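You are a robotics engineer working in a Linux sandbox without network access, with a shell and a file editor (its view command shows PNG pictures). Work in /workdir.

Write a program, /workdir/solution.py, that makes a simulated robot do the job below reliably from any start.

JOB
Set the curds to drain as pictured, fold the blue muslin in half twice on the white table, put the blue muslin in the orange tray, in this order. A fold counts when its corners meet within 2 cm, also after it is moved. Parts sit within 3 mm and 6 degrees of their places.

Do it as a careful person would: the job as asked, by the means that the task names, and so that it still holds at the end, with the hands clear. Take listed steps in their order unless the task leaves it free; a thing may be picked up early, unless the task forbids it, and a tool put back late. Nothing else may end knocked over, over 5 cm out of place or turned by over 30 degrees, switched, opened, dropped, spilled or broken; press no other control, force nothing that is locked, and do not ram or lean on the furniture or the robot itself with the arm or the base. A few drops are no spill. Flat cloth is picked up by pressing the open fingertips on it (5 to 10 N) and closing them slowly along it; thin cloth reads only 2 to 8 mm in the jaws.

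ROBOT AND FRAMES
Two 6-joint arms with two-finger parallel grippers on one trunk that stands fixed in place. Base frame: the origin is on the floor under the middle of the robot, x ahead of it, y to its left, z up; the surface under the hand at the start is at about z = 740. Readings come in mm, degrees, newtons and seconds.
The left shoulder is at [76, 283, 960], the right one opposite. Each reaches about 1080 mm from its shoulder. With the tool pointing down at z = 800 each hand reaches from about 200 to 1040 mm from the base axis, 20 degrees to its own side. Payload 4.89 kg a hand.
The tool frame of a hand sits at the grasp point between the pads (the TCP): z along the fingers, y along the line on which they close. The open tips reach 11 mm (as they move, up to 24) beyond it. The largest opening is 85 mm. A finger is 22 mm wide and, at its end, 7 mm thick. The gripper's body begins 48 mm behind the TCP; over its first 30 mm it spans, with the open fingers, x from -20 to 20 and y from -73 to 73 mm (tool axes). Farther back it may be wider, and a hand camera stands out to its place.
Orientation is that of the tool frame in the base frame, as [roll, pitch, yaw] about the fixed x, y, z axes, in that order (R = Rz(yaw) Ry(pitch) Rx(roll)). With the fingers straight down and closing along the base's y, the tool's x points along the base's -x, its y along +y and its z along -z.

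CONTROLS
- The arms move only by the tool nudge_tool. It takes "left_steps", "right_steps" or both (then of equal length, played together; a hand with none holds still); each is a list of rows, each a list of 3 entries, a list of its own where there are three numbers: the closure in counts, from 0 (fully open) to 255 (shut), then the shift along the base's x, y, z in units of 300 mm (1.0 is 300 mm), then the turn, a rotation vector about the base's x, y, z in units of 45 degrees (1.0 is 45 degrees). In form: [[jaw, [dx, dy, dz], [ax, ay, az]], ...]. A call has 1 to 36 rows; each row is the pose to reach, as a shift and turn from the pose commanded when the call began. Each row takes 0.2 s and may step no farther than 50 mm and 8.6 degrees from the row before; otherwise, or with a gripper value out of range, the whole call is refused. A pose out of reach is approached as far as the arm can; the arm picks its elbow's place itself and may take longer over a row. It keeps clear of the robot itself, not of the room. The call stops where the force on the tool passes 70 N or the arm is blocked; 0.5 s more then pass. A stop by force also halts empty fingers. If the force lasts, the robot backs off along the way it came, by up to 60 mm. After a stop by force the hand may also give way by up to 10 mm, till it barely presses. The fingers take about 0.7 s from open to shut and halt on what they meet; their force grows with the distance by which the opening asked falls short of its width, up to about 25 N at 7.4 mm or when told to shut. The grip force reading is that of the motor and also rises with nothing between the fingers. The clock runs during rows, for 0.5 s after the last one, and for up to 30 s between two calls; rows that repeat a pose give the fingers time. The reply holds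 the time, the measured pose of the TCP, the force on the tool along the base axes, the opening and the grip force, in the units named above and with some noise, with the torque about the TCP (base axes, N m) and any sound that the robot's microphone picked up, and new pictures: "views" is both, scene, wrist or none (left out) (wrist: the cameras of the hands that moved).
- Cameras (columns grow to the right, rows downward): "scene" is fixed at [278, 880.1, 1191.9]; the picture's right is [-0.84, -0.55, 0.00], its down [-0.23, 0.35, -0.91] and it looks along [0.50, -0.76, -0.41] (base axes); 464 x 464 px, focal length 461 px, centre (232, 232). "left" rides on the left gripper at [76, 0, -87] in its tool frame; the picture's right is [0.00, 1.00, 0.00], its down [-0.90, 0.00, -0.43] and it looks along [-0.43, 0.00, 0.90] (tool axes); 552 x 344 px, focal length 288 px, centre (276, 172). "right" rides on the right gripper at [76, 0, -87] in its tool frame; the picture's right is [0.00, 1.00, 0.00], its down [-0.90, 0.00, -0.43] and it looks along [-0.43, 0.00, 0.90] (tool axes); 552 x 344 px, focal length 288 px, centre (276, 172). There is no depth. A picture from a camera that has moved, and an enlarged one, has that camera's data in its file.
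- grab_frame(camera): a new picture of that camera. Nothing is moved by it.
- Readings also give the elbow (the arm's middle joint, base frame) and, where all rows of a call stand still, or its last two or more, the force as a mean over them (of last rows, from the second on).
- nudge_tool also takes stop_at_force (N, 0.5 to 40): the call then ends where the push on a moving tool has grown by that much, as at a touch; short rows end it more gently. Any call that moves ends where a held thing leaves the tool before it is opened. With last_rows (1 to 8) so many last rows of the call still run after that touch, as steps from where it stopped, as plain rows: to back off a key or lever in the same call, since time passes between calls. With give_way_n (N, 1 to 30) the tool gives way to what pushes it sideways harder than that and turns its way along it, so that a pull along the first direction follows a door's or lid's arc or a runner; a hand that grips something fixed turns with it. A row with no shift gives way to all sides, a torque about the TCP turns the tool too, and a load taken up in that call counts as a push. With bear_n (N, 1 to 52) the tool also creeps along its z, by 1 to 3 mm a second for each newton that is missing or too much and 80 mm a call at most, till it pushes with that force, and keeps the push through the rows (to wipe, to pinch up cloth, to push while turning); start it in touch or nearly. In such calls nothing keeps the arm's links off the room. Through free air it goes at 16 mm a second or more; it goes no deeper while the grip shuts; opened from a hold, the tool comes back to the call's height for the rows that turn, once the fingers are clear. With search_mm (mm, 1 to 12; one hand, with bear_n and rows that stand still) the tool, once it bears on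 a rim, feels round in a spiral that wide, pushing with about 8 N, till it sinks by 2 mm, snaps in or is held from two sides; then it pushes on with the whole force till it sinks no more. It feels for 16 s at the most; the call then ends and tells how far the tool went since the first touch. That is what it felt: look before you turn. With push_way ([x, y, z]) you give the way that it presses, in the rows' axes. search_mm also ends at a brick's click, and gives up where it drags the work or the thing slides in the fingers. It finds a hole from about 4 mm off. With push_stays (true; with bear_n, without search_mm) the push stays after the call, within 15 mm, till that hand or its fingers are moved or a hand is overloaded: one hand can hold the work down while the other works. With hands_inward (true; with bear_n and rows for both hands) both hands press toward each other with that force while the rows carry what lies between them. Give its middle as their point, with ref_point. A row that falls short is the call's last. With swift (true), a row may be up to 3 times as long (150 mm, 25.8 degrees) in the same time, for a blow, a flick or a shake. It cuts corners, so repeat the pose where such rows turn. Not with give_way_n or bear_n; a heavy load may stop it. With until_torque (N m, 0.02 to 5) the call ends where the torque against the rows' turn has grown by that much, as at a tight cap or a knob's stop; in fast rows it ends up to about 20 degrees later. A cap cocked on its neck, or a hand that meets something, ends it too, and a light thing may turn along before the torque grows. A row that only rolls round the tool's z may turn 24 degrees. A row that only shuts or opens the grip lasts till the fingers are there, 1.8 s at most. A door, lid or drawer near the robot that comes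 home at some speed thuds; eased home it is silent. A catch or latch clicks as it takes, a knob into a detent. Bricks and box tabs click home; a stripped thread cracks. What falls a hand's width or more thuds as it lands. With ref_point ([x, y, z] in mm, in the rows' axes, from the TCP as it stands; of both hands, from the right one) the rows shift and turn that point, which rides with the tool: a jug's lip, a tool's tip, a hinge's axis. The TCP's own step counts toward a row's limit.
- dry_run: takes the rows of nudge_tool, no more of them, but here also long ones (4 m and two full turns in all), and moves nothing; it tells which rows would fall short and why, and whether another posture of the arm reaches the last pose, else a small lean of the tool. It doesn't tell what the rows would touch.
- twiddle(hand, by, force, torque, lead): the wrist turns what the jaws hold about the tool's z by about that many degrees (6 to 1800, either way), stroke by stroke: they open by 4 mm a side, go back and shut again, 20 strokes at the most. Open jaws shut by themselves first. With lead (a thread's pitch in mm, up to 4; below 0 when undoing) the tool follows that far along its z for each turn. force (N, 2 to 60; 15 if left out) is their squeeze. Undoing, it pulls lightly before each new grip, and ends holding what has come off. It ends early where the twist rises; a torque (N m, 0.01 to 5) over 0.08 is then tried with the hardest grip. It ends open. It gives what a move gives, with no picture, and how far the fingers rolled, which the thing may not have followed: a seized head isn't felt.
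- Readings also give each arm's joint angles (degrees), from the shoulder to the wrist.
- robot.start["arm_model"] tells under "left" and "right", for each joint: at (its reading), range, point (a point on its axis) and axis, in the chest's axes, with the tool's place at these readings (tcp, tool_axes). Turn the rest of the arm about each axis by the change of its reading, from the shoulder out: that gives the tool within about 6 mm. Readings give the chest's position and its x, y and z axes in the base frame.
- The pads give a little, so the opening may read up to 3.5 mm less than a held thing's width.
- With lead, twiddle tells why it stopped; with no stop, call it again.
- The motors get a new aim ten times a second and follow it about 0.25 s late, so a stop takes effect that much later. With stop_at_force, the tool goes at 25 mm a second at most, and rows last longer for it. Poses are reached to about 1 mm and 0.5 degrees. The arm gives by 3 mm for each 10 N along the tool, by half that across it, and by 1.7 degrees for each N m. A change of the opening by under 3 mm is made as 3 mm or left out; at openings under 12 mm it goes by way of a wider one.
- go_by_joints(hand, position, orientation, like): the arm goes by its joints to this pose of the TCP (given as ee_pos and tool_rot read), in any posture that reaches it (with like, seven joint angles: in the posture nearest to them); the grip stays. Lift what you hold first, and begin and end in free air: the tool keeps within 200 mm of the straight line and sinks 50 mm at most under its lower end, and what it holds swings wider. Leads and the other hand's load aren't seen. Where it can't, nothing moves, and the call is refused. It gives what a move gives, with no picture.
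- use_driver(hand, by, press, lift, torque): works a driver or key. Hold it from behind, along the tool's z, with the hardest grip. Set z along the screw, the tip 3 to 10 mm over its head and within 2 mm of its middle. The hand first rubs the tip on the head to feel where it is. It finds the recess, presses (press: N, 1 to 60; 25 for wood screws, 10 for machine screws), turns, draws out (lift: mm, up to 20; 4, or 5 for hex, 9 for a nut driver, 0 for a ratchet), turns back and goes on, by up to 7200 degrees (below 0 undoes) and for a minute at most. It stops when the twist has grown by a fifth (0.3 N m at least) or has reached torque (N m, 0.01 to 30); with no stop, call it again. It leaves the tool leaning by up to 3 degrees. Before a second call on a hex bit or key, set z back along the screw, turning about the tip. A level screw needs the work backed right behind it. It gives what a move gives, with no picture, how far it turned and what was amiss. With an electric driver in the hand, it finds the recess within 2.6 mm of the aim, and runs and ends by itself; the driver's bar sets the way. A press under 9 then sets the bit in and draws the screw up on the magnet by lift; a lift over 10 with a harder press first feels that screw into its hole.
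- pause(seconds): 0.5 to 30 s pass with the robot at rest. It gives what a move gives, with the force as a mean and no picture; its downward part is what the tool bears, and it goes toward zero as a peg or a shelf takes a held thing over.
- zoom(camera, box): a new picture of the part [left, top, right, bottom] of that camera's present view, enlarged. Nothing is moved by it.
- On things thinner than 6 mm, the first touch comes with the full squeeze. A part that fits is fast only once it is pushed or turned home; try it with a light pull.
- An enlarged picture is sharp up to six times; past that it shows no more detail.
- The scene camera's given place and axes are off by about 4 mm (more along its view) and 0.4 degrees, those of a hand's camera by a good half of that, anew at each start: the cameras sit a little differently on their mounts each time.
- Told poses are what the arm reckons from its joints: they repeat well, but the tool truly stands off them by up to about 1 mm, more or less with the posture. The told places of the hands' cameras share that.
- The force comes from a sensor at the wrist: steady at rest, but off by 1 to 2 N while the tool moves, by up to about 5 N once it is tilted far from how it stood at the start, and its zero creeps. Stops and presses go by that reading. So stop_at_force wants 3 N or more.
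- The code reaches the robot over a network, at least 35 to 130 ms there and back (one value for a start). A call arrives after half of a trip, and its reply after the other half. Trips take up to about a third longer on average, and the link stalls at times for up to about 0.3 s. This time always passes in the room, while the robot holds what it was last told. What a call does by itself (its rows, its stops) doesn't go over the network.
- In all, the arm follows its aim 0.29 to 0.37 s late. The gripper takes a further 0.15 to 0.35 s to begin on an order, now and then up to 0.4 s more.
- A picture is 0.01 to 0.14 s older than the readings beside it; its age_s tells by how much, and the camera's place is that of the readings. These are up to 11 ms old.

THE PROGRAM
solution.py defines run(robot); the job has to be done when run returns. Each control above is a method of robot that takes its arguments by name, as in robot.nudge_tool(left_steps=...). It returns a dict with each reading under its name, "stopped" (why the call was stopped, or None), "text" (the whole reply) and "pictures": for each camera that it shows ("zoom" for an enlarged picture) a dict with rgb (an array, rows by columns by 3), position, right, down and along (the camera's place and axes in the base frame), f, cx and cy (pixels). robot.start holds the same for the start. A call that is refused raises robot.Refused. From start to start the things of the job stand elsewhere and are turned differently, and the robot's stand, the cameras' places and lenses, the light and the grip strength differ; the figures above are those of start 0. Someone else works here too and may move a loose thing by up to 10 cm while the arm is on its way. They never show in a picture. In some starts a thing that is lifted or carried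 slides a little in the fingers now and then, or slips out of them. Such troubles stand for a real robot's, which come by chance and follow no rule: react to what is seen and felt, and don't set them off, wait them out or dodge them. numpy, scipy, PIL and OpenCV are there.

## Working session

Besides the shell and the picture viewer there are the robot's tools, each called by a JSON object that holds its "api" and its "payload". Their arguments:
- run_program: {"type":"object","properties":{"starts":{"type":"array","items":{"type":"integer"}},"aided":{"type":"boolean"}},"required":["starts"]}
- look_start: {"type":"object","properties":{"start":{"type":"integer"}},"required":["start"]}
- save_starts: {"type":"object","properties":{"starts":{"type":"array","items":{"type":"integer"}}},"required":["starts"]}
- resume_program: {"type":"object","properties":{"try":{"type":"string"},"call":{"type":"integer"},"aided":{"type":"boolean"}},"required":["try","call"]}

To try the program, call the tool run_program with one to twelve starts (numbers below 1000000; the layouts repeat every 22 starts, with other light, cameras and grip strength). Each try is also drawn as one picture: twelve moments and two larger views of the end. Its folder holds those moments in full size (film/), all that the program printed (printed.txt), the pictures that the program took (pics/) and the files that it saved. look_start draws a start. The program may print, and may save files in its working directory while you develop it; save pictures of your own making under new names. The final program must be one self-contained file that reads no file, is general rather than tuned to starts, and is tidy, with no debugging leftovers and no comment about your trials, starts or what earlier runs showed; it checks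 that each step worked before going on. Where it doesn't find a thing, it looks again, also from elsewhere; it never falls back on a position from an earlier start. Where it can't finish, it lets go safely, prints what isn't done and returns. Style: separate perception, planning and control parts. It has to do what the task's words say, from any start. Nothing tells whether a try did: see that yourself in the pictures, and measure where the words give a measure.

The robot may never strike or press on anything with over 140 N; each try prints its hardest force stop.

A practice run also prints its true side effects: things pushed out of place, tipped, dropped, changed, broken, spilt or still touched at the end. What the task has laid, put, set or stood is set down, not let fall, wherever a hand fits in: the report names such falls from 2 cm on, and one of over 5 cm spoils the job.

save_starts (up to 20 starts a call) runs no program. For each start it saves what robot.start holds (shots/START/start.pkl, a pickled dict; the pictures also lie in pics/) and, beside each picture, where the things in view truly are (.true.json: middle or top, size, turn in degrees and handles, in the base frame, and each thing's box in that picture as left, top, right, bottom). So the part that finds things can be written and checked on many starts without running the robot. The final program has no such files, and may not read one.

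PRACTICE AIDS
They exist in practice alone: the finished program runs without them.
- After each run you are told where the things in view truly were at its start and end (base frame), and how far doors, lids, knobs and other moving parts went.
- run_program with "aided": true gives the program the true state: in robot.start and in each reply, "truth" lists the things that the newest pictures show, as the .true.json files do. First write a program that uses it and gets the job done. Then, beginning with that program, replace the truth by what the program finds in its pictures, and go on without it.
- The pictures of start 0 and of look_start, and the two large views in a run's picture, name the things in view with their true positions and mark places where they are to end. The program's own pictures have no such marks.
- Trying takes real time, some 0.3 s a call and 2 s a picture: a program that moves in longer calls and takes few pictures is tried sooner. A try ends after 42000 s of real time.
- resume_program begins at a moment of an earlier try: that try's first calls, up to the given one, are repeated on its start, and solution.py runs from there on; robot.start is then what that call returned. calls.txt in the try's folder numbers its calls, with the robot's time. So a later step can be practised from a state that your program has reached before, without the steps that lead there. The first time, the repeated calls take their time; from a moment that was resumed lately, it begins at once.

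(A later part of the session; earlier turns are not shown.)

```bash
cd /workdir && ls && ls runs | tail -30 && wc -l dev/src/*.py && cat dev/mk.sh && cat dev/src/a_head.py dev/src/b_see.py
```

```text
__pycache__
dev
pics
runs
shots
solution.py
start0
017_start10
017_start11
017_start2
017_start3
017_start4
017_start5
017_start6
017_start7
017_start8
017_start9
018_start0
018_start13
018_start3
018_start5
018_start6
018_start7
018_start8
018_start9
019_start0
019_start1
019_start11
019_start13
019_start15
019_start2
019_start3
019_start4
019_start6
019_start7
019_start8
019_start9
   80 dev/src/a_head.py
  209 dev/src/b_see.py
   93 dev/src/c_held.py
  151 dev/src/d_plan.py
  103 dev/src/e_control.py
  215 dev/src/f_press.py
    2 dev/src/y_run.py
   38 dev/src/z_dev.py
  891 total
cd /workdir; cat dev/src/[a-y]_*.py > solution.py; [ "$1" = final ] || cat dev/src/z_dev.py >> solution.py; python3 -m py_compile solution.py
"""Sets the curds to drain, folds the muslin in half twice and lays it in the tray.

Lengths are in mm, angles in degrees, and places in the robot's base frame.
The file has four parts: perception, planning, control, and the steps of the job.
"""
import itertools
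import math
from collections import namedtuple

import cv2
import numpy as np
from scipy import ndimage
from scipy.optimize import least_squares
from scipy.spatial.transform import Rotation

X, Y, Z = np.eye(3)
TABLE = 740.0
COLOURS = ("green", "yellow", "red")

# A round outline: its colour, its radius, its lower and upper end above the part's foot,
# for a hole the colour that lies around it, and whether the pale ground shows through its middle.
Round = namedtuple("Round", "colour radius low high within hollow", defaults=(None, False))
RING = {colour: Round(colour, 33.5, 8.0, 20.0, hollow=True) for colour in COLOURS}
BAR_HOLE = Round("shade", 7.5, 12.0, 12.0, "wood")
PITCH = 86.0

# A kind of part: the outline it is known by, its width in the jaws, the heights above its foot of the
# fingertips and of the pads' middle, and the heights of its foot where it enters its place and where it rests.
Kind = namedtuple("Kind", "outline width tips pads entry seat")
KINDS = {
    **{colour + " mould": Kind(Round(colour, 29.0, 0.0, 60.0), 58.0, 30.0, 46.0, 760.0, 748.0) for colour in COLOURS},
    "follower": Kind(Round("dark", 25.0, 0.0, 5.0), 13.0, 30.0, 46.0, 808.0, 792.0),
    "bar": Kind(BAR_HOLE, 30.0, 2.5, 7.0, 852.0, 811.0),
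    "weight": Kind(Round("black", 7.25, 19.0, 19.0, "pale"), 42.0, 3.0, 13.0, 852.0, 823.0),
}
Part = namedtuple("Part", "kind foot direction")


class Trouble(Exception):
    """The job cannot go on."""


class Mishap(Trouble):
    """A step did not work out, but may be tried again."""


def vec(*values):
    return np.array(values, float)


def unit(v):
    return v / np.linalg.norm(v)


def turn(axis, degrees):
    return Rotation.from_rotvec(np.asarray(axis, float) * degrees, degrees=True).as_matrix()


def heading(v):
    return math.degrees(math.atan2(v[1], v[0]))


def toward(degrees):
    return turn(Z, degrees) @ X


def level(point, z):
    return vec(point[0], point[1], z)


def apart(a, b):
    """Distance between two places as seen from above."""
    return math.hypot(a[0] - b[0], a[1] - b[1])


def circle(count):
    angles = np.linspace(0, 2 * np.pi, count, endpoint=False)
    return np.stack([np.cos(angles), np.sin(angles), 0 * angles], 1)


# ---------------------------------------------------------------- perception

# Hue range and least saturation of each colour, after white balance.
HUES = {"red": (-14, 15, 0.33), "orange": (19, 32, 0.56), "wood": (27, 40, 0.28),
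        "yellow": (40, 56, 0.33), "green": (90, 150, 0.17), "blue": (195, 226, 0.28)}


class View:
    """A picture of a hand camera with the geometry to relate it to the room."""

    def __init__(self, picture, opening, mount=np.zeros(7)):
        self.rgb = np.asarray(picture["rgb"], np.float32)
        self.told_origin = np.array(picture["position"], float)
        self.told_axes = np.array([picture[name] for name in ("right", "down", "along")], float)
        self.told_focal = picture["f"]
        self.centre = vec(picture["cx"], picture["cy"])
        self.opening = opening
        self.masks = {}
        self.remount(mount)

    def remount(self, mount):
        """Applies the camera's shift (mm) and turn (degrees) on its mount and its lens's error (percent)."""
        self.origin = self.told_origin + mount[:3] @ self.told_axes
        self.axes = Rotation.from_rotvec(mount[3:6], degrees=True).as_matrix() @ self.told_axes
        self.focal = self.told_focal * (1 + mount[6] / 100)

    def project(self, points):
        local = (np.asarray(points) - self.origin) @ self.axes.T
        return self.centre + self.focal * local[..., :2] / np.maximum(local[..., 2:], 1.0)

    def rays(self, pixels):
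        return (np.asarray(pixels) - self.centre) / self.focal @ self.axes[:2] + self.axes[2]

    def on_level(self, pixels, z):
        rays = self.rays(pixels)
        return self.origin + rays * (z - self.origin[2]) / rays[..., 2:]

    def shows(self, pixels):
        """Whether pixels lie in the picture and are not hidden by the fingers."""
        size = vec(*self.rgb.shape[1::-1])
        slope = (pixels - self.centre) / self.focal
        hidden = (slope[..., 1] > 0.07) & (np.abs(slope[..., 0]) > (self.opening / 2 - 2) / 137)
        return np.all((pixels > 2) & (pixels < size - 2), axis=-1) & ~hidden

    @staticmethod
    def sample(image, pixels):
        return ndimage.map_coordinates(image, [pixels[..., 1] - 0.5, pixels[..., 0] - 0.5], order=1, mode="nearest")

    def mask(self, colour):
        """1 where the picture has that colour, else 0."""
        if not self.masks:
            smooth = cv2.GaussianBlur(self.rgb, (0, 0), 0.7)
            pixels = smooth[::4, ::4].reshape(-1, 3)
            grey = pixels[np.ptp(pixels, axis=1) <= 0.2 * pixels.max(1) + 1]
            grey = grey if len(grey) > 200 else np.full((1, 3), pixels.max())
            white = np.median(grey[grey.sum(1) >= np.percentile(grey.sum(1), 70)], axis=0)
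            hue, saturation, value = cv2.split(cv2.cvtColor(smooth / white.astype(np.float32), cv2.COLOR_RGB2HSV))
            hue = (hue + 60) % 360 - 60
            for name, (first, last, least) in HUES.items():
                self.masks[name] = (hue > first) & (hue < last) & (saturation > least) & (value > 0.15)
            self.masks["shade"] = value < 0.58
            self.masks["black"] = value < 0.45
            self.masks["dark"] = (value < 0.52) & (saturation < 0.26) | (value < 0.15)
            self.masks["pale"] = (value > 0.56) & (saturation < 0.17)
        return self.masks[colour].astype(np.float32)


def outline_match(view, shape, feet):
    """How well the outline of a shape standing at each of the feet shows in a view (1 at best),
    and the share of that outline which is in sight."""
    spokes = circle(16)
    facing_away = (feet - view.origin) @ spokes.T + shape.radius > 0
    centres = feet[:, None] + np.where(facing_away, shape.high, shape.low)[..., None] * Z

    def at(radius):
        return view.project(centres + spokes * radius)

    own = view.mask(shape.colour)
    seen = view.shows(at(shape.radius - 2.5)) & view.shows(at(shape.radius + 3.0))
    if shape.within:
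        around = np.minimum(*(view.sample(view.mask(shape.within), at(shape.radius + gap)) for gap in (4.0, 5.5)))
        unbroken = np.sort(np.where(seen, around, 1.0), axis=1)[:, :4].mean(1, keepdims=True)
        match = view.sample(own, at(shape.radius - 3.5)) * unbroken
    else:
        core = view.sample(view.mask("pale"), at(shape.radius / 4)).mean(1, keepdims=True)
        match = view.sample(own, at(shape.radius - 2.0)) * (1 - view.sample(own, at(shape.radius + 3.0)))
        match *= core if shape.hollow else 1 - core
    return (match * seen).sum(1) / np.maximum(seen.sum(1), 1), seen.mean(1)


def find_round(views, shape, middle, reach, step, least=0.6):
    """Feet of all shapes within `reach` of `middle`, the best match first."""
    ticks = np.arange(-reach, reach + step / 2, step)
    feet = np.stack(np.meshgrid(middle[0] + ticks, middle[1] + ticks, [middle[2]], indexing="ij"), -1).reshape(-1, 3)
    total, weight = np.zeros(len(feet)), np.zeros(len(feet))
    rim = feet[:, None] + circle(4) * (shape.radius - 2.5) + Z * shape.high
    hopeful = np.any([view.sample(view.mask(shape.colour), view.project(rim)).sum(1) > 1.5 for view in views], axis=0)
    for view in views:
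        match, share = outline_match(view, shape, feet[hopeful])
        share = np.where(share > 0.55, share, 0.0)
        total[hopeful] += match * share
        weight[hopeful] += share
    score = ndimage.gaussian_filter((total / np.maximum(weight, 0.8)).reshape(len(ticks), -1), 1.0 / step)
    peaks = np.flatnonzero((score == ndimage.maximum_filter(score, 5)) & (score > least))
    found = []
    for index in peaks[np.argsort(-score.flat[peaks])]:
        if all(apart(feet[index], other) > 2 * max(shape.radius, 15.0) - 8 for other, _ in found):
            found.append((feet[index], score.flat[index]))
    return found


def edge_pixels(view, points, outward, span):
    """For each point the pixel, within `span` along `outward`, where a part gives way to a paler ground."""
    offsets = np.linspace(-span, span, int(span * 16) + 1)
    pixels = view.project(points[:, None] + outward[:, None] * offsets[:, None])
    profile = view.sample(cv2.GaussianBlur(view.rgb.min(axis=2), (0, 0), 1.0), pixels)
    rise = ndimage.gaussian_filter1d(profile, 2.0, axis=1, order=1, mode="nearest")
    best = rise.argmax(1)
    rows = np.arange(len(points))
    strength = rise[rows, best]
    good = view.shows(pixels).all(1) & (best > 1) & (best < len(offsets) - 2)
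    if good.any():
        good &= strength > 0.35 * np.median(strength[good])
    return pixels[rows, best][good]


def outline_pixels(view, shape, foot, span=3.0):
    spokes = circle(120)
    facing_away = spokes @ (foot - view.origin) + shape.radius > 0
    points = foot + spokes * shape.radius + np.where(facing_away, shape.high, shape.low)[:, None] * Z
    return edge_pixels(view, points, spokes, span)


def outline_gaps(view, pixels, shape, foot, axis=Z):
    """By how much the lines of sight through the pixels miss the outline of a shape."""
    rays = view.rays(pixels)
    start = view.origin - foot
    drift = rays / (rays @ axis)[:, None] - axis
    base = start - axis * (start @ axis) - drift * (start @ axis)
    height = np.clip(-(base * drift).sum(1) / ((drift * drift).sum(1) + 1e-9), shape.low, shape.high)
    return np.linalg.norm(base + drift * height[:, None], axis=1) - shape.radius


def refine_round(view, shape, foot):
    """The foot of an upright shape to a fraction of a millimetre, or None if its outline does not fit."""
    for span in (3.5, 1.5):
        pixels = outline_pixels(view, shape, foot, span)
        if len(pixels) < 40:
            return None
        fit = least_squares(lambda q: outline_gaps(view, pixels, shape, vec(q[0], q[1], foot[2])) - q[2],
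                            [foot[0], foot[1], 0.0], loss="cauchy", f_scale=0.25)
        foot = vec(fit.x[0], fit.x[1], foot[2])
    return foot if np.sum(np.abs(fit.fun) < 0.6) >= 40 and abs(fit.x[2]) < 1.5 else None


def find_plate(view, middle, reach):
    """The three rings in their row on the plate, by colour, or None."""
    found = [find_round([view], RING[colour], middle, reach, 2.0, 0.25)[:3] for colour in COLOURS]
    rows = []
    for trio in itertools.product(*found):
        spans = sorted(apart(a[0], b[0]) for a, b in itertools.combinations(trio, 2))
        if np.abs(np.array(spans) - vec(1, 1, 2) * PITCH).max() < 7:
            rows.append((sum(score for _, score in trio), [foot for foot, _ in trio]))
    return dict(zip(COLOURS, max(rows, key=lambda row: row[0])[1])) if rows else None


def calibrate(sightings):
    """The camera's mount errors and the rings' places that best agree with all sightings.
    A sighting is a view, a ring's colour and where that ring seemed to be in it."""
    edges = [(view, colour, outline_pixels(view, RING[colour], foot, 1.5)) for view, colour, foot in sightings]
    seen = {colour: foot for _, colour, foot in sightings}
    spread = vec(2.5, 2.5, 4.0, 0.2, 0.2, 0.2, 1.0)
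    order = sorted(COLOURS, key=lambda colour: seen[colour][0])

    def places(q):
        return {colour: vec(q[7], q[8], TABLE) + toward(q[9]) * PITCH * (k - 1) for k, colour in enumerate(order)}

    def gaps(q):
        parts = [0.3 * q[:7] / spread]
        for view, colour, pixels in edges:
            view.remount(q[:7])
            parts.append(outline_gaps(view, pixels, RING[colour], places(q)[colour]) - q[10])
        return np.concatenate(parts)

    first = [0] * 7 + list(seen[order[1]][:2]) + [heading(seen[order[2]] - seen[order[0]]), 0]
    fit = least_squares(gaps, first, loss="soft_l1", f_scale=0.3)
    if np.median(np.abs(fit.fun)) > 0.4:
        raise Trouble("the rings on the plate could not be measured")
    return fit.x[:7], places(fit.x)


def find_bars(views, middle, reach, step):
    """Bars near `middle`, each known by its three holes in a row."""
    holes = [foot for foot, _ in find_round(views, BAR_HOLE, middle, reach, step)]
    bars = []
    for centre in holes:
        ends = [hole for hole in holes if abs(apart(hole, centre) - PITCH) < 7]
        if len(ends) == 2 and abs(apart(*ends) - 2 * PITCH) < 8:
            bars.append(Part("bar", centre, heading(ends[1] - ends[0])))
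    return bars


def find_parts(views, kind, middle, reach, step=2.5):
    """Parts of one kind that stand within `reach` of `middle`, on the level of `middle`."""
    if kind == "bar":
        return find_bars(views, middle, reach + PITCH, step)
    return [Part(kind, foot, 0.0) for foot, _ in find_round(views, KINDS[kind].outline, middle, reach, step)]
```

```bash
cd /workdir && cat dev/src/c_held.py dev/src/d_plan.py dev/src/e_control.py
```

```text
def arc(radius, height, first, last, along=0.0):
    """Points of a level circle and their tangents; 0 degrees is the side that faces the hand's camera."""
    angles = np.radians(np.linspace(first, last, max(6, round(radius * abs(last - first) / 130))))
    spokes = np.stack([np.cos(angles), np.sin(angles), 0 * angles], 1)
    return np.hstack([spokes * radius + vec(along, 0, height), np.cross(Z, spokes)])


def line(start, end, count):
    return np.hstack([np.linspace(start, end, count), np.tile(unit(np.subtract(end, start)), (count, 1))])


def held_edges(kind):
    """The edges of a part that the hand's camera sees while it is held, with x toward the camera."""
    if kind == "follower":
        edges = [arc(25, 0, -75, 75), arc(25, 5, 75, 135), arc(25, 5, -135, -75), arc(6.5, 58.5, 120, 240)]
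    elif kind == "weight":
        edges = [arc(21, 20, -170, 180), arc(21, 0, -70, 70), arc(8.25, 20, -170, 180), arc(7.25, 19, -170, 180)]
    elif kind == "bar":
        edges = [line((100, y, 12), (-50, y, 12), 24) for y in (-15, 15)]
        edges += [arc(7.5, 12, first, first + 170, along) for along in (0, PITCH) for first in (0, 180)]
    else:
        edges = [arc(29, 60, 85, 275), arc(26, 58.5, -60, 60), arc(26, 44, 130, 230), arc(29, 0, -60, 60)]
        edges += [line((11, y, 3), (11, y, 27), 10) for y in (-26.8, 26.8)]
    return np.vstack(edges)


def measure_held(view, kind, foot, frame):
    """How a held part sits in the fingers, and how well that fits the picture (1 at best).
    If it sat as meant, it would stand at `foot`, with the rows of `frame` as its axes.
    The result is its shift away from the camera, its shift up, and its tilt about the closing axis."""
    pads = KINDS[kind].pads * Z
    edges = held_edges(kind)
    unhidden = (np.abs(edges[:, 1]) < view.opening / 2 + 1.5) | view.shows(view.project(foot + edges[:, :3] @ frame))
    edges = edges[unhidden]
    image = np.log(view.rgb + 25) if kind != "follower" else np.dstack([view.mask("dark")] * 2) * 0.5
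    size = vec(*view.rgb.shape[1::-1])

    def slopes(blur):
        smooth = cv2.GaussianBlur(image, (0, 0), blur)
        du, dv = (cv2.Sobel(smooth, -1, *order) * blur for order in ((1, 0), (0, 1)))
        return [(a * b).mean(2) for a, b in ((du, du), (du, dv), (dv, dv))]

    def scores(seats, tensor):
        tilts = Rotation.from_rotvec(-seats[:, 2:] * Y, degrees=True).as_matrix().transpose(0, 2, 1)
        points = foot + ((edges[:, :3] - pads) @ tilts + pads + (seats[:, 1:2] * Z - seats[:, :1] * X)[:, None]) @ frame
        pixels = view.project(points)
        run = view.project(points + edges[:, 3:] @ tilts @ frame) - pixels
        tu, tv = np.moveaxis(run / np.linalg.norm(run, axis=-1, keepdims=True), -1, 0)
        uu, uv, vv = (view.sample(part, pixels) for part in tensor)
        across = np.maximum(uu * tv * tv - 2 * uv * tu * tv + vv * tu * tu, 0)
        strength = np.maximum(np.sqrt(across) - 2 * np.sqrt(np.maximum(uu + vv - across, 0)), 0)
        inside = np.all((pixels > 1) & (pixels < size - 1), axis=-1)
        match = (inside * strength / (strength + 0.35)).sum(1) / np.maximum(inside.sum(1), 0.85 * len(edges))
        return match - np.abs(seats) @ vec(0.008, 0.003, 0.008)

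    def grid(*ticks):
        return np.stack(np.meshgrid(*ticks), -1).reshape(-1, 3)

    seats = grid(np.arange(-12, 12.1, 1.5), np.arange(-18, 4.6, 1.5), np.arange(-18, 18.1, 3))
    seats = seats[np.argsort(-scores(seats, slopes(2.2)))[:12]]
    fine = slopes(1.0)
    for step in (0.75, 0.4, 0.2):
        near = np.arange(-2, 3) * step
        seats = np.unique((seats[:, None] + grid(near, near, 2 * near)).reshape(-1, 3).round(3), axis=0)
        score = scores(seats, fine)
        seats = seats[np.argsort(-score)[:12]]
    return seats[0], score.max()


def shows_in_place(view, part):
    """Whether the view shows the part sitting at its place in the press."""
    foot, spokes = part.foot, circle(24)
    far = spokes[spokes @ unit(level(foot - view.origin, 0)) > 0.3]
    along = toward(part.direction)
    if part.kind == "follower":
        marks = [("dark", foot + far * 19 + 5 * Z, True), ("dark", foot + spokes * 2.5 + 59 * Z, True)]
    elif part.kind == "weight":
        marks = [("pale", foot + spokes * 16 + 20 * Z, True), ("shade", foot + spokes * 2.5 + 28 * Z, True)]
    elif part.kind == "bar":
        strip = np.array([along * x + np.cross(Z, along) * y for x in (-65, -45, -25, 45, 65) for y in (-11, 11)])
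        stems = np.array([along * PITCH * k + Z * z for k in (-1, 0, 1) for z in (25, 32, 39)])
        marks = [("wood", foot + strip + 12 * Z, True), ("shade", foot + stems, True)]
    else:
        colour = KINDS[part.kind].outline.colour
        marks = [(colour, foot + spokes * 27 + 60 * Z, True), (colour, foot + far * 32.5 + 60 * Z, False)]
    for colour, points, wanted in marks:
        pixels = view.project(points)
        pixels = pixels[view.shows(pixels)]
        if len(pixels) < 3 or np.mean((view.sample(view.mask(colour), pixels) > 0.5) == wanted) < 0.7:
            return False
    return True


# ------------------------------------------------------------------ planning

# A pose of the TCP, with the opening to reach there (None keeps the opening).
Pose = namedtuple("Pose", "position rotation opening", defaults=(None,))
Post = namedtuple("Post", "place radius top")
Grasp = namedtuple("Grasp", "pick_yaw place_yaw lean")
SIDE = {"left": 1, "right": -1}
HOVER = 125.0
FINGER_GAP = 6.0


def tool(yaw=0.0, lean=0.0):
    """Fingers down, leaning by `lean` toward the heading `yaw`; the camera is on the other side."""
    return turn(Z, yaw) @ turn(Y, -lean) @ np.diag([-1.0, 1.0, -1.0])


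def tip_length(opening):
    """How far the fingertips reach beyond the TCP."""
    return math.sqrt(57.15 ** 2 - (opening / 2 - 4.8) ** 2) - 32.0


def spare_reach(hand, position, rotation):
    """By how much the arm could stretch farther than this pose needs."""
    wrist = position - 242.1 * rotation[:, 2] - vec(60, 420 * SIDE[hand], 960)
    swing = math.atan2(wrist[1], wrist[0]) + SIDE[hand] * math.asin(min(1.0, 134 / math.hypot(*wrist[:2])))
    normal = vec(-math.sin(swing), math.cos(swing), 0)
    forearm_end = wrist - 100 * unit(np.cross(rotation[:, 2], normal))
    return 817 - np.linalg.norm(forearm_end - normal * (forearm_end @ normal))


def yaw_of(rotation):
    return heading(-rotation[:, 0])


def upright(yaw):
    """The axes, as rows, of a part that stands upright under a hand with this yaw."""
    return turn(Z, yaw + 180).T


class Hold(namedtuple("Hold", "foot frame")):
    """A part's foot and axes in the frame of the tool that holds it."""

    @classmethod
    def meant(cls, kind, lean):
        spec, rotation = KINDS[kind], tool(0, lean)
        rise = spec.pads - spec.tips - 11 * math.sin(math.radians(lean))
        depth = tip_length(spec.width) - rise / math.cos(math.radians(lean))
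        return cls(depth * Z - spec.pads * Z @ rotation, upright(0) @ rotation)

    def slid(self, kind, seat):
        """This hold after the part has moved in the fingers as `measure_held` tells it."""
        pads, tilt = KINDS[kind].pads * Z, turn(Y, -seat[2]).T
        return Hold(self.foot + (pads - pads @ tilt + seat[1] * Z - seat[0] * X) @ self.frame, tilt @ self.frame)

    def pose_for(self, foot, yaw, opening=None):
        """The pose of the hand in which the part stands upright at `foot`."""
        rotation = upright(yaw).T @ self.frame
        return Pose(foot - rotation @ self.foot, rotation, opening)

    def part_at(self, pose):
        return pose.position + pose.rotation @ self.foot, self.frame @ pose.rotation.T


def posts_of(part):
    """A part as upright cylinders that the hand must keep clear of."""
    foot = part.foot
    if part.kind == "bar":
        return [Post(foot + toward(part.direction) * along, 18.0, foot[2] + 12) for along in np.linspace(-94, 94, 13)]
    if part.kind == "follower":
        return [Post(foot, 25.0, foot[2] + 5), Post(foot, 12.0, foot[2] + 20), Post(foot, 7.0, foot[2] + 60)]
    spec = KINDS[part.kind]
    return [Post(foot, spec.width / 2, foot[2] + (20 if part.kind == "weight" else 60))]


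def hand_points(opening):
    """Points on the outside of the fingers, the knuckles and the camera, in the tool's frame."""
    tip, half = tip_length(opening), opening / 2
    points = [(x, side * y, z) for x in (-11, 0, 11) for side in (-1, 1)
              for y, z in ((half, tip), (half + 8, tip), (half + 18, tip - 30), (min(half + 38, 75), tip - 45))]
    return np.array(points + [(x, y, -78) for x in (55, 77, 99) for y in (-22, 0, 22)], float)


def gaps_to(points, posts):
    """For each point and post the gap as seen from above, and the point's height over the post's top."""
    places, radii, tops = (np.array(column) for column in zip(*posts))
    return np.linalg.norm(points[..., None, :2] - places[:, :2], axis=-1) - radii, points[..., 2:] - tops


def clearance(pose, opening, posts):
    """The least gap between the posts and a hand that is lowered into the pose."""
    return np.maximum(*gaps_to(pose.position + hand_points(opening) @ pose.rotation.T, posts)).min()


def choose_grasp(part, goal, posts):
    """The hand's yaw for picking and placing and its lean, the same for both, so that the part stays upright."""
    spec = KINDS[part.kind]

    def best_yaw(thing, hold, rise, opening):
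        yaws = np.arange(-90, 91, 10.0)
        if part.kind == "bar":
            yaws = [yaw for yaw in thing.direction + 180 * np.arange(-2, 3) if abs(yaw) < 125]
        costs = [(math.inf, 0.0)]
        for yaw in yaws:
            pose = hold.pose_for(thing.foot, yaw)
            if spare_reach("left", pose.position + rise * Z, pose.rotation) > 6:
                costs.append((12 * max(0.0, 8 - clearance(pose, opening, posts)) + 0.1 * abs(yaw), yaw))
        return min(costs)

    options = []
    for lean in np.arange(0, 37, 3.0):
        hold = Hold.meant(part.kind, lean)
        pick = best_yaw(part, hold, HOVER, spec.width + 2 * FINGER_GAP)
        place = best_yaw(goal, hold, 75.0, spec.width + 8)
        options.append((pick[0] + place[0] + 0.6 * lean, Grasp(pick[1], place[1], lean)))
    total, grasp = min(options)
    if total == math.inf:
        raise Trouble(f"the {part.kind} is out of reach")
    return grasp


def carry_way(kind, hold, start, end, yaws, posts):
    """Poses that carry a part from over `start` to over `end`: low, and around other things rather than over them."""
    spec = KINDS[kind]
    body = np.vstack([circle(12) * (25.0 if kind == "follower" else spec.width / 2), 0 * Z])
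    if kind == "bar":
        body = np.array([(x, y, 0) for x in np.linspace(-106, 106, 11) for y in (-15, 15)])
    hand = (hand_points(spec.width) - hold.foot) @ hold.frame.T
    shares = np.linspace(0, 1, 25)
    headings = yaws[0] + (yaws[1] - yaws[0]) * shares
    frames = np.array([upright(yaw) for yaw in headings])

    def lowest(track, points):
        gap, over = gaps_to((track * vec(1, 1, 0))[:, None] + points @ frames, posts)
        return np.where(gap < 7, 12 - over, 0).max(axis=(1, 2))

    tracks = []
    for bow in itertools.product(np.linspace(-120, 120, 7), repeat=2):
        bend = (start + end) / 2 + vec(*bow, 0) * 1.5
        track = np.outer((1 - shares) ** 2, start) + np.outer(2 * shares * (1 - shares), bend) + np.outer(shares ** 2, end)
        strides = np.linalg.norm(np.gradient(track[:, :2], axis=0), axis=1)
        astray = max(0.0, track[:, 0].max() - max(start[0], end[0]), min(start[0], end[0]) - track[:, 0].min())
        under = np.maximum(lowest(track, body) - TABLE, 0)
        tracks.append((strides @ (1 + 6 * (under > 0) + under / 10) + 20 * astray, track, np.cumsum(strides)))
    _, track, distance = min(tracks, key=lambda option: option[0])
    need = np.maximum(lowest(track, np.vstack([body, hand])), TABLE + 18)
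    need[0], need[-1] = max(need[0], start[2] + 15), max(need[-1], end[2])
    heights = (need - 2 * np.maximum(np.abs(distance[:, None] - distance) - 14, 0)).max(1)
    heights = np.minimum(np.maximum.accumulate(heights), np.maximum.accumulate(heights[::-1])[::-1])
    return [hold.pose_for(level(point, z), yaw) for point, z, yaw in zip(track, heights, headings)]


# ------------------------------------------------------------------- control

def counts(opening):
    return float(np.clip((85.1 - opening) * 3.0, 0, 255))


class Hands:
    """Moves the two hands through poses and takes pictures with their cameras."""

    def __init__(self, robot):
        self.robot = robot
        self.state = robot.start
        self.asked = {hand: self.opening(hand) for hand in SIDE}
        self.mount = {hand: np.zeros(7) for hand in SIDE}

    def pose(self, hand):
        rotation = Rotation.from_euler("xyz", self.state[hand + "_tool_rot"], degrees=True).as_matrix()
        return Pose(np.array(self.state[hand + "_ee_pos"], float), rotation)

    def opening(self, hand):
        return self.state[hand + "_grip_width"]

    def fill_in(self, ways, step):
        """Cuts the hands' ways into rows that are short enough and take the same time for both hands."""
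        rows = {hand: [self.pose(hand)._replace(opening=self.asked[hand])] for hand in ways}
        for targets in zip(*ways.values()):
            legs = [(rows[hand][-1], target) for hand, target in zip(ways, targets)]
            turns = [Rotation.from_matrix(b.rotation @ a.rotation.T).as_rotvec(degrees=True) for a, b in legs]
            count = max([1] + [math.ceil(np.linalg.norm(b.position - a.position) / step - 0.05) for a, b in legs]
                        + [math.ceil(np.linalg.norm(spin) / 8) for spin in turns])
            for hand, (a, b), spin in zip(ways, legs, turns):
                opening = a.opening if b.opening is None else b.opening
                rows[hand] += [Pose(a.position + (b.position - a.position) * k, turn(spin, k) @ a.rotation,
                                    a.opening + (opening - a.opening) * k) for k in np.arange(1, count + 1) / count]
        return {hand: poses[1:] for hand, poses in rows.items()}

    def send(self, rows, **options):
        steps = {}
        for hand, poses in rows.items():
            now = self.pose(hand)
            steps[hand + "_steps"] = [
                [round(counts(pose.opening)), ((pose.position - now.position) / 300).tolist(),
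                 (Rotation.from_matrix(pose.rotation @ now.rotation.T).as_rotvec(degrees=True) / 45).tolist()]
                for pose in poses]
            self.asked[hand] = poses[-1].opening
        self.state = self.robot.nudge_tool(**steps, **options)
        return self.state["stopped"]

    def attempt(self, ways, step=45.0, hold=0, **options):
        """Runs the hands through their ways. Returns why they were stopped, or None."""
        rows = {hand: poses + poses[-1:] * hold for hand, poses in self.fill_in(ways, step).items()}
        total = len(next(iter(rows.values())))
        size = math.ceil(total / math.ceil(total / 36))
        for first in range(0, total, size):
            part = {hand: poses[first:first + size] for hand, poses in rows.items()}
            stopped = self.send(part, **options)
            if stopped:
                return stopped
            for hand, poses in part.items():
                if np.linalg.norm(self.pose(hand).position - poses[-1].position) > 9 and "bear_n" not in options:
                    return f"the {hand} hand fell short"
        return None

    def move(self, ways, step=45.0, hold=0):
        """Runs the hands through their ways, which have to be free."""
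        stopped = self.attempt(ways, step, hold)
        if stopped:
            raise Mishap(stopped)

    def travel(self, hand, target, safe=920.0):
        """Takes an empty hand to a pose, over everything that stands on the table."""
        here = self.pose(hand)
        low, high = (level(pose.position, max(pose.position[2], safe)) for pose in (here, target))
        halfway = tool((yaw_of(here.rotation) + yaw_of(target.rotation)) / 2)
        way = [here._replace(position=low)] if here.position[2] < safe - 5 else []
        if abs(yaw_of(here.rotation) - yaw_of(target.rotation)) > 120:
            way.append(Pose((low + high) / 2 - 40 * X, halfway))
        if target.position[2] < safe - 5:
            way.append(target._replace(position=high))
        self.move({hand: way + [target]}, hold=1)

    def set_opening(self, hand, opening):
        return self.attempt({hand: [self.pose(hand)._replace(opening=opening)]}, hold=1)

    def shift(self, hand, by, step=45.0):
        pose = self.pose(hand)
        self.move({hand: [Pose(pose.position + by, pose.rotation)]}, step)

    def look(self, hand):
        picture = self.robot.grab_frame(camera=hand)["pictures"][hand]
        return View(picture, self.opening(hand), self.mount[hand])

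    def enlarge(self, hand, view, points):
        """An enlarged picture of the part of the present view that holds the points."""
        size = vec(*view.rgb.shape[1::-1])
        pixels = view.project(points)
        half = size / 2 * np.clip(((np.ptp(pixels, axis=0) + 16) / size).max(), 1 / 6, 1)
        middle = np.clip((pixels.min(0) + pixels.max(0)) / 2, half, size - half)
        box = [int(value) for value in (*(middle - half), *(middle + half))]
        picture = self.robot.zoom(camera=hand, box=box)["pictures"]["zoom"]
        return View(picture, self.opening(hand), self.mount[hand])
```

```bash
cd /workdir && cat dev/src/f_press.py dev/src/y_run.py dev/src/z_dev.py dev/util.py
```

```text
# ------------------------------------------------------- the job: curd press

def hull(shape, foot):
    rim = foot + circle(8) * (shape.radius + 5)
    return np.vstack([rim + shape.low * Z, rim + shape.high * Z])


class Press:
    """Builds the curd press with the left hand: moulds, followers, bar, weights."""

    VIEWPOINTS = ((vec(780, 400, 1035), -90), (vec(780, 230, 1035), -90), (vec(780, 250, 1035), 90))
    OTHER_VIEWPOINTS = ((vec(780, 60, 1035), 90), (vec(660, 250, 1035), 0), (vec(780, 100, 1035), -90))
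    AREA = (vec(830, 250, TABLE), 290.0)

    def __init__(self, hands):
        self.hands = hands
        self.rings = {}
        self.loose = []
        self.placed = []

    def view_from(self, position, rotation):
        self.hands.travel("left", Pose(position, rotation, 85.0), 895.0)
        return self.hands.look("left")

    def survey(self, viewpoints):
        return [self.view_from(position, tool(yaw)) for position, yaw in viewpoints]

    def close_up(self, view, shape, foot):
        """An enlarged view of a shape and the exact place of its foot (None if it does not fit)."""
        close = self.hands.enlarge("left", view, hull(shape, foot))
        return close, refine_round(close, shape, foot)

    def locate_rings(self, views):
        """Finds the plate's rings and, by seeing them from three sides, the camera's true place."""
        more = (self.view_from(position, tool(yaw)) for position, yaw in self.OTHER_VIEWPOINTS)
        rough = next(filter(None, (find_plate(view, *self.AREA) for view in itertools.chain(views, more))), None)
        if not rough:
            raise Trouble("the plate with the rings was not found")
        middle = np.mean(list(rough.values()), axis=0)
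        sightings = []
        for yaw, back, z in ((90, -15, 900), (0, 45, 930), (-90, -15, 900)):
            view = self.view_from(level(middle - toward(yaw) * back, z), tool(yaw))
            for colour in COLOURS:
                for foot, _ in find_round([view], RING[colour], rough[colour], 12, 1.5, 0.3)[:1]:
                    close, foot = self.close_up(view, RING[colour], foot)
                    if foot is not None:
                        sightings.append((close, colour, foot))
        self.hands.mount["left"], self.rings = calibrate(sightings)

    def take_stock(self, views):
        for view in views:
            view.remount(self.hands.mount["left"])
        self.loose = [part for kind in KINDS for part in find_parts(views, kind, *self.AREA)
                      if all(apart(part.foot, other.foot) > 45 for other in self.placed)]

    def goals(self):
        """Every part's place, in the order of the leaflet."""
        row = sorted(self.rings.values(), key=lambda ring: -ring[0])
        places = [(colour + " mould", self.rings[colour]) for colour in COLOURS]
        places += [("follower", ring) for ring in row] + [("bar", row[1])] + [("weight", ring) for ring in row]
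        return [Part(kind, level(ring, KINDS[kind].seat), heading(row[0] - row[2])) for kind, ring in places]

    def posts(self, but):
        plate = [Post(ring, 34.0, TABLE + 20) for ring in self.rings.values()]
        return plate + [post for part in self.loose + self.placed if part is not but for post in posts_of(part)]

    def sharpen(self, view, part):
        """The part with its exact place, or None."""
        if part.kind != "bar":
            foot = self.close_up(view, KINDS[part.kind].outline, part.foot)[1]
            return None if foot is None else part._replace(foot=foot)
        holes = [self.close_up(view, BAR_HOLE, part.foot + toward(part.direction) * PITCH * k)[1] for k in (-1, 0, 1)]
        if any(hole is None for hole in holes):
            return None
        return Part("bar", holes[1], heading(holes[2] - holes[0]))

    def sight(self, goal):
        """Goes over the loose part that is nearest to the goal and measures it from there."""
        stock = [part for part in self.loose if part.kind == goal.kind]
        if not stock:
            raise Mishap(f"no {goal.kind} is in sight")
        known = min(stock, key=lambda part: apart(part.foot, goal.foot))
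        grasp = choose_grasp(known, goal, self.posts(known))
        rise = HOVER + (35 if goal.kind == "bar" else 0)
        view = self.view_from(*Hold.meant(goal.kind, grasp.lean).pose_for(known.foot + rise * Z, grasp.pick_yaw)[:2])
        seen = [part for part in find_parts([view], goal.kind, known.foot, 20, 1.5) if apart(part.foot, known.foot) < 12]
        part = self.sharpen(view, seen[0]) if seen else None
        if part is None:
            raise Mishap(f"the {goal.kind} is not where it was")
        self.loose = [part if other is known else other for other in self.loose]
        return part, choose_grasp(part, goal, self.posts(part)) if goal.kind == "bar" else grasp

    def holds(self, kind):
        return abs(self.hands.opening("left") - KINDS[kind].width + 0.5) < 3.5

    def seat_in_hand(self, kind, meant):
        """How the part sits in the fingers, as `measure_held` tells it."""
        if not self.holds(kind):
            raise Mishap(f"the {kind} is not in the fingers")
        view = self.hands.look("left")
        foot, frame = meant.part_at(self.hands.pose("left"))
        if kind != "bar":
            view = self.hands.enlarge("left", view, foot + held_edges(kind)[:, :3] * 1.25 @ frame - 10 * frame[2])
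        seat, match = measure_held(view, kind, foot, frame)
        KEEP("held " + kind, view, self.hands, foot, frame); print("HELD", kind, seat, round(match, 2))
        return seat if match > 0.25 else None

    def take(self, part, grasp):
        """Grips the part where it stands. Returns what the camera reads for a part that sits as meant."""
        hands, spec, meant = self.hands, KINDS[part.kind], Hold.meant(part.kind, grasp.lean)
        pick = meant.pose_for(part.foot, grasp.pick_yaw, spec.width + 2 * FINGER_GAP)
        hands.move({"left": [pick._replace(position=pick.position + rise * Z) for rise in (70, 35)]})
        if hands.attempt({"left": [pick]}, 5.0, stop_at_force=6) and hands.pose("left").position[2] > pick.position[2] + 4:
            raise Mishap(f"the fingers met something on their way to the {part.kind}")
        hands.set_opening("left", spec.width - 10)
        seat = self.seat_in_hand(part.kind, meant)
        return seat if seat is not None and np.all(np.abs(seat) < vec(3, 4.5, 3)) else np.zeros(3)

    def lower(self, hold, foot, yaw):
        """Lowers the held part till it rests. Returns how high its foot then is over `foot`."""
        self.hands.attempt({"left": [hold.pose_for(foot - 8 * Z, yaw)]}, 2.2, stop_at_force=8)
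        return hold.part_at(self.hands.pose("left"))[0][2] - foot[2]

    def insert(self, goal, grasp, zero):
        """Lowers the held part into its place; where it catches on the rim, feels round for the way in."""
        hands, kind, yaw = self.hands, goal.kind, grasp.place_yaw
        meant, entry = Hold.meant(kind, grasp.lean), KINDS[kind].entry
        hold = meant
        for attempt in range(3):
            seat = self.seat_in_hand(kind, meant)
            if seat is not None:
                seat = seat - zero
                hold = meant.slid(kind, seat * (np.abs(seat) > (vec(1.5, 0, 3) if attempt == 0 else vec(0, 0, 2))))
            hands.move({"left": [hold.pose_for(level(goal.foot, entry + 7), yaw)]}, 20.0, hold=1)
            height = self.lower(hold, goal.foot, yaw)
            print("DEPTH", kind, round(height, 1))
            if height > 4.5 and attempt > 0 and self.holds(kind):
                hands.attempt({"left": [hands.pose("left")]}, hold=2, bear_n=9, search_mm=5, push_way=[0, 0, -1])
                height = self.lower(hold, level(hold.part_at(hands.pose("left"))[0], goal.foot[2]), yaw)
                print("DEPTH2", kind, round(height, 1))
            if not self.holds(kind):
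                raise Mishap(f"the {kind} left the fingers")
            if height <= 4.5:
                return
            hands.shift("left", (entry + 14 - goal.foot[2] - height) * Z, 10.0)
        raise Mishap(f"the {kind} does not go into its place")

    def let_go(self, kind):
        hands = self.hands
        hands.set_opening("left", max(KINDS[kind].width, hands.opening("left")) + 8)
        here = hands.pose("left")
        clear = here.position + 60 * Z
        back = clear + 50 * Z - 25 * toward(yaw_of(here.rotation))
        hands.move({"left": [Pose(clear, here.rotation), Pose(back, here.rotation, 85.0)]}, 35.0, hold=1)

    def put_back(self, part, grasp):
        """Returns a held part to the spot that it was taken from."""
        hold = Hold.meant(part.kind, grasp.lean)
        foot, yaws = hold.part_at(self.hands.pose("left"))[0], (yaw_of(self.hands.pose("left").rotation), grasp.pick_yaw)
        self.hands.attempt({"left": carry_way(part.kind, hold, foot, part.foot + 22 * Z, yaws, self.posts(part))}, 30.0)
        self.lower(hold, part.foot, grasp.pick_yaw)

    def is_filled(self, goal):
        for yaw, lean in ((0, 12), (-45, 12)):
            view = self.view_from(*Hold.meant(goal.kind, lean).pose_for(goal.foot + 110 * Z - 25 * toward(yaw), yaw)[:2])
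            if shows_in_place(view, goal):
                return True
        return False

    def transfer(self, goal):
        """One try at bringing a part to its place."""
        part, grasp = self.sight(goal)
        print("PART", part, grasp)
        try:
            zero = self.take(part, grasp)
            above = level(goal.foot, KINDS[goal.kind].entry + 16)
            way = carry_way(goal.kind, Hold.meant(goal.kind, grasp.lean), part.foot, above, grasp[:2], self.posts(part))
            self.hands.move({"left": way}, 30.0, hold=1)
            self.insert(goal, grasp, zero)
        except Mishap:
            if self.holds(goal.kind):
                self.put_back(part, grasp)
            raise
        finally:
            self.let_go(goal.kind)
        view = self.hands.look("left"); KEEP("check " + goal.kind, view, self.hands, tuple(goal))
        if not shows_in_place(view, goal):
            raise Mishap(f"the {goal.kind} does not show in its place")
        self.loose = [other for other in self.loose if other is not part]

    def fill(self, goal):
        for attempt in range(6):
            try:
                self.transfer(goal)
                self.placed.append(goal)
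                return
            except Mishap as mishap:
                print(f"Trying again: {mishap}")
            filled = self.is_filled(goal)
            if filled:
                self.placed.append(goal)
            self.take_stock(self.survey(self.VIEWPOINTS + (self.OTHER_VIEWPOINTS if attempt > 0 else ())))
            if filled:
                return
        raise Trouble(f"a {goal.kind} could not be put in its place")

    def build(self):
        views = self.survey(self.VIEWPOINTS)
        self.locate_rings(views)
        self.take_stock(views)
        print("RINGS", self.rings, self.hands.mount["left"], len(self.loose))
        for goal in self.goals():
            self.fill(goal)


def run(robot):
    Press(Hands(robot)).build()
import pickle, traceback
np.set_printoptions(precision=1, suppress=True, linewidth=200)
LOG = open('log.txt', 'w'); REC = []; TRUTH = [None]
def print(*a):
    LOG.write(' '.join(str(x) for x in a) + '\n'); LOG.flush()
def KEEP(tag, view, hands, *more):
    REC.append(dict(tag=tag, pic=dict(rgb=view.rgb.astype(np.uint8), position=view.told_origin, right=view.told_axes[0], down=view.told_axes[1], along=view.told_axes[2], f=view.told_focal, cx=view.centre[0], cy=view.centre[1]), opening=view.opening, mount=dict(hands.mount), pose={h: tuple(hands.pose(h)[:2]) for h in SIDE}, truth=TRUTH[0], more=more))
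    print('KEEP', len(REC) - 1, tag)
class Spy:
    def __init__(s, robot):
        s.robot = robot; s.start = robot.start; s.Refused = robot.Refused; s.known = []; s.n = 0; s.cloth = None; s.see(robot.start, True)
    def see(s, r, quiet=False):
        T = r.get('truth') or []
        if T: TRUTH[0] = T
        for t in T:
            if t['name'] == 'blue muslin':
                C = np.array(t['own_corners'])
                if s.cloth is None or np.abs(C - s.cloth).max() > 3:
                    s.cloth = C; print('   CLOTH', C.astype(int).tolist(), t['top_z'], t['lies_open'])
            elif 'centre' in t:
                key = (t['name'], t['centre'], t['tilt'])
                if key not in s.known:
                    s.known.append(key)
                    if not quiet: print('   T', t['name'], [int(x) for x in t['centre']], t['yaw'], 'tilt', t['tilt'])
    def __getattr__(s, name):
        def call(**kw):
            r = getattr(s.robot, name)(**kw); s.n += 1
            if name in ('nudge_tool', 'pause'):
                for h in ('left', 'right'):
                    if h + '_steps' in kw:
                        print('#%d' % s.n, r['time'], h, r[h + '_ee_pos'], r[h + '_tool_rot'], 'F', r[h + '_force'], 'w', r[h + '_grip_width'], r[h + '_grasp_force'], (r['stopped'] or '')[:60], r.get('sound', ''))
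            s.see(r); return r
        return call
_run = run
def run(robot):
    try: _run(Spy(robot))
    except Exception: print(traceback.format_exc())
    pickle.dump(REC, open('rec.pkl', 'wb'))
import json, numpy as np, cv2, glob
from PIL import Image
def loadpic(fn):
    fn=fn.replace('.png','')
    p=json.load(open(fn+'.json'))
    for k in ('position','right','down','along'): p[k]=np.array(p[k],float)
    p['rgb']=np.array(Image.open(fn+'.png').convert('RGB')); return p
def project(pic, P):
    d = np.asarray(P, float) - np.asarray(pic['position'])
    z = d @ np.asarray(pic['along'])
    return np.stack([pic['cx'] + pic['f']*(d@np.asarray(pic['right']))/z, pic['cy'] + pic['f']*(d@np.asarray(pic['down']))/z], -1)
def back(pic,uv,z):
    uv=np.asarray(uv,float)
    d=pic['along']+((uv[...,0:1]-pic['cx'])*pic['right']+(uv[...,1:2]-pic['cy'])*pic['down'])/pic['f']
    return pic['position']+d*((z-pic['position'][2])/d[...,2:3])
def rect(pic,c,z,half,res):
    n=int(2*half/res); g=(np.arange(n)-(n-1)/2)*res
    X,Y=np.meshgrid(c[0]+g,c[1]+g,indexing='ij')
    uv=project(pic,np.stack([X,Y,np.full_like(X,z)],-1)).astype(np.float32)-0.5
    return cv2.remap(pic['rgb'],uv[...,0],uv[...,1],cv2.INTER_LINEAR)
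def lastrun(k=-1): return sorted(glob.glob('/workdir/runs/*'))[k]
import pickle
def rec(run,s):
    R=pickle.load(open('/workdir/runs/%s_start%d/rec.pkl'%(run,s),'rb'))
    for r in R:
        for k in ('position','right','down','along'): r['pic'][k]=np.array(r['pic'][k],float)
    return R
def sheet(ims,cols,out='/workdir/dev/g.png',sc=1.0,labels=None):
    ims=[cv2.resize(np.ascontiguousarray(i),None,fx=sc,fy=sc,interpolation=cv2.INTER_AREA) if sc!=1 else np.ascontiguousarray(i).copy() for i in ims]
    h=max(i.shape[0] for i in ims); w=max(i.shape[1] for i in ims)
    W=np.zeros((h*((len(ims)+cols-1)//cols),w*cols,3),np.uint8)
    for n,i in enumerate(ims):
        if labels: cv2.putText(i,str(labels[n]),(3,12),cv2.FONT_HERSHEY_SIMPLEX,0.42,(255,0,255),1)
        W[h*(n//cols):h*(n//cols)+i.shape[0],w*(n%cols):w*(n%cols)+i.shape[1]]=i
    Image.fromarray(W).save(out)
```

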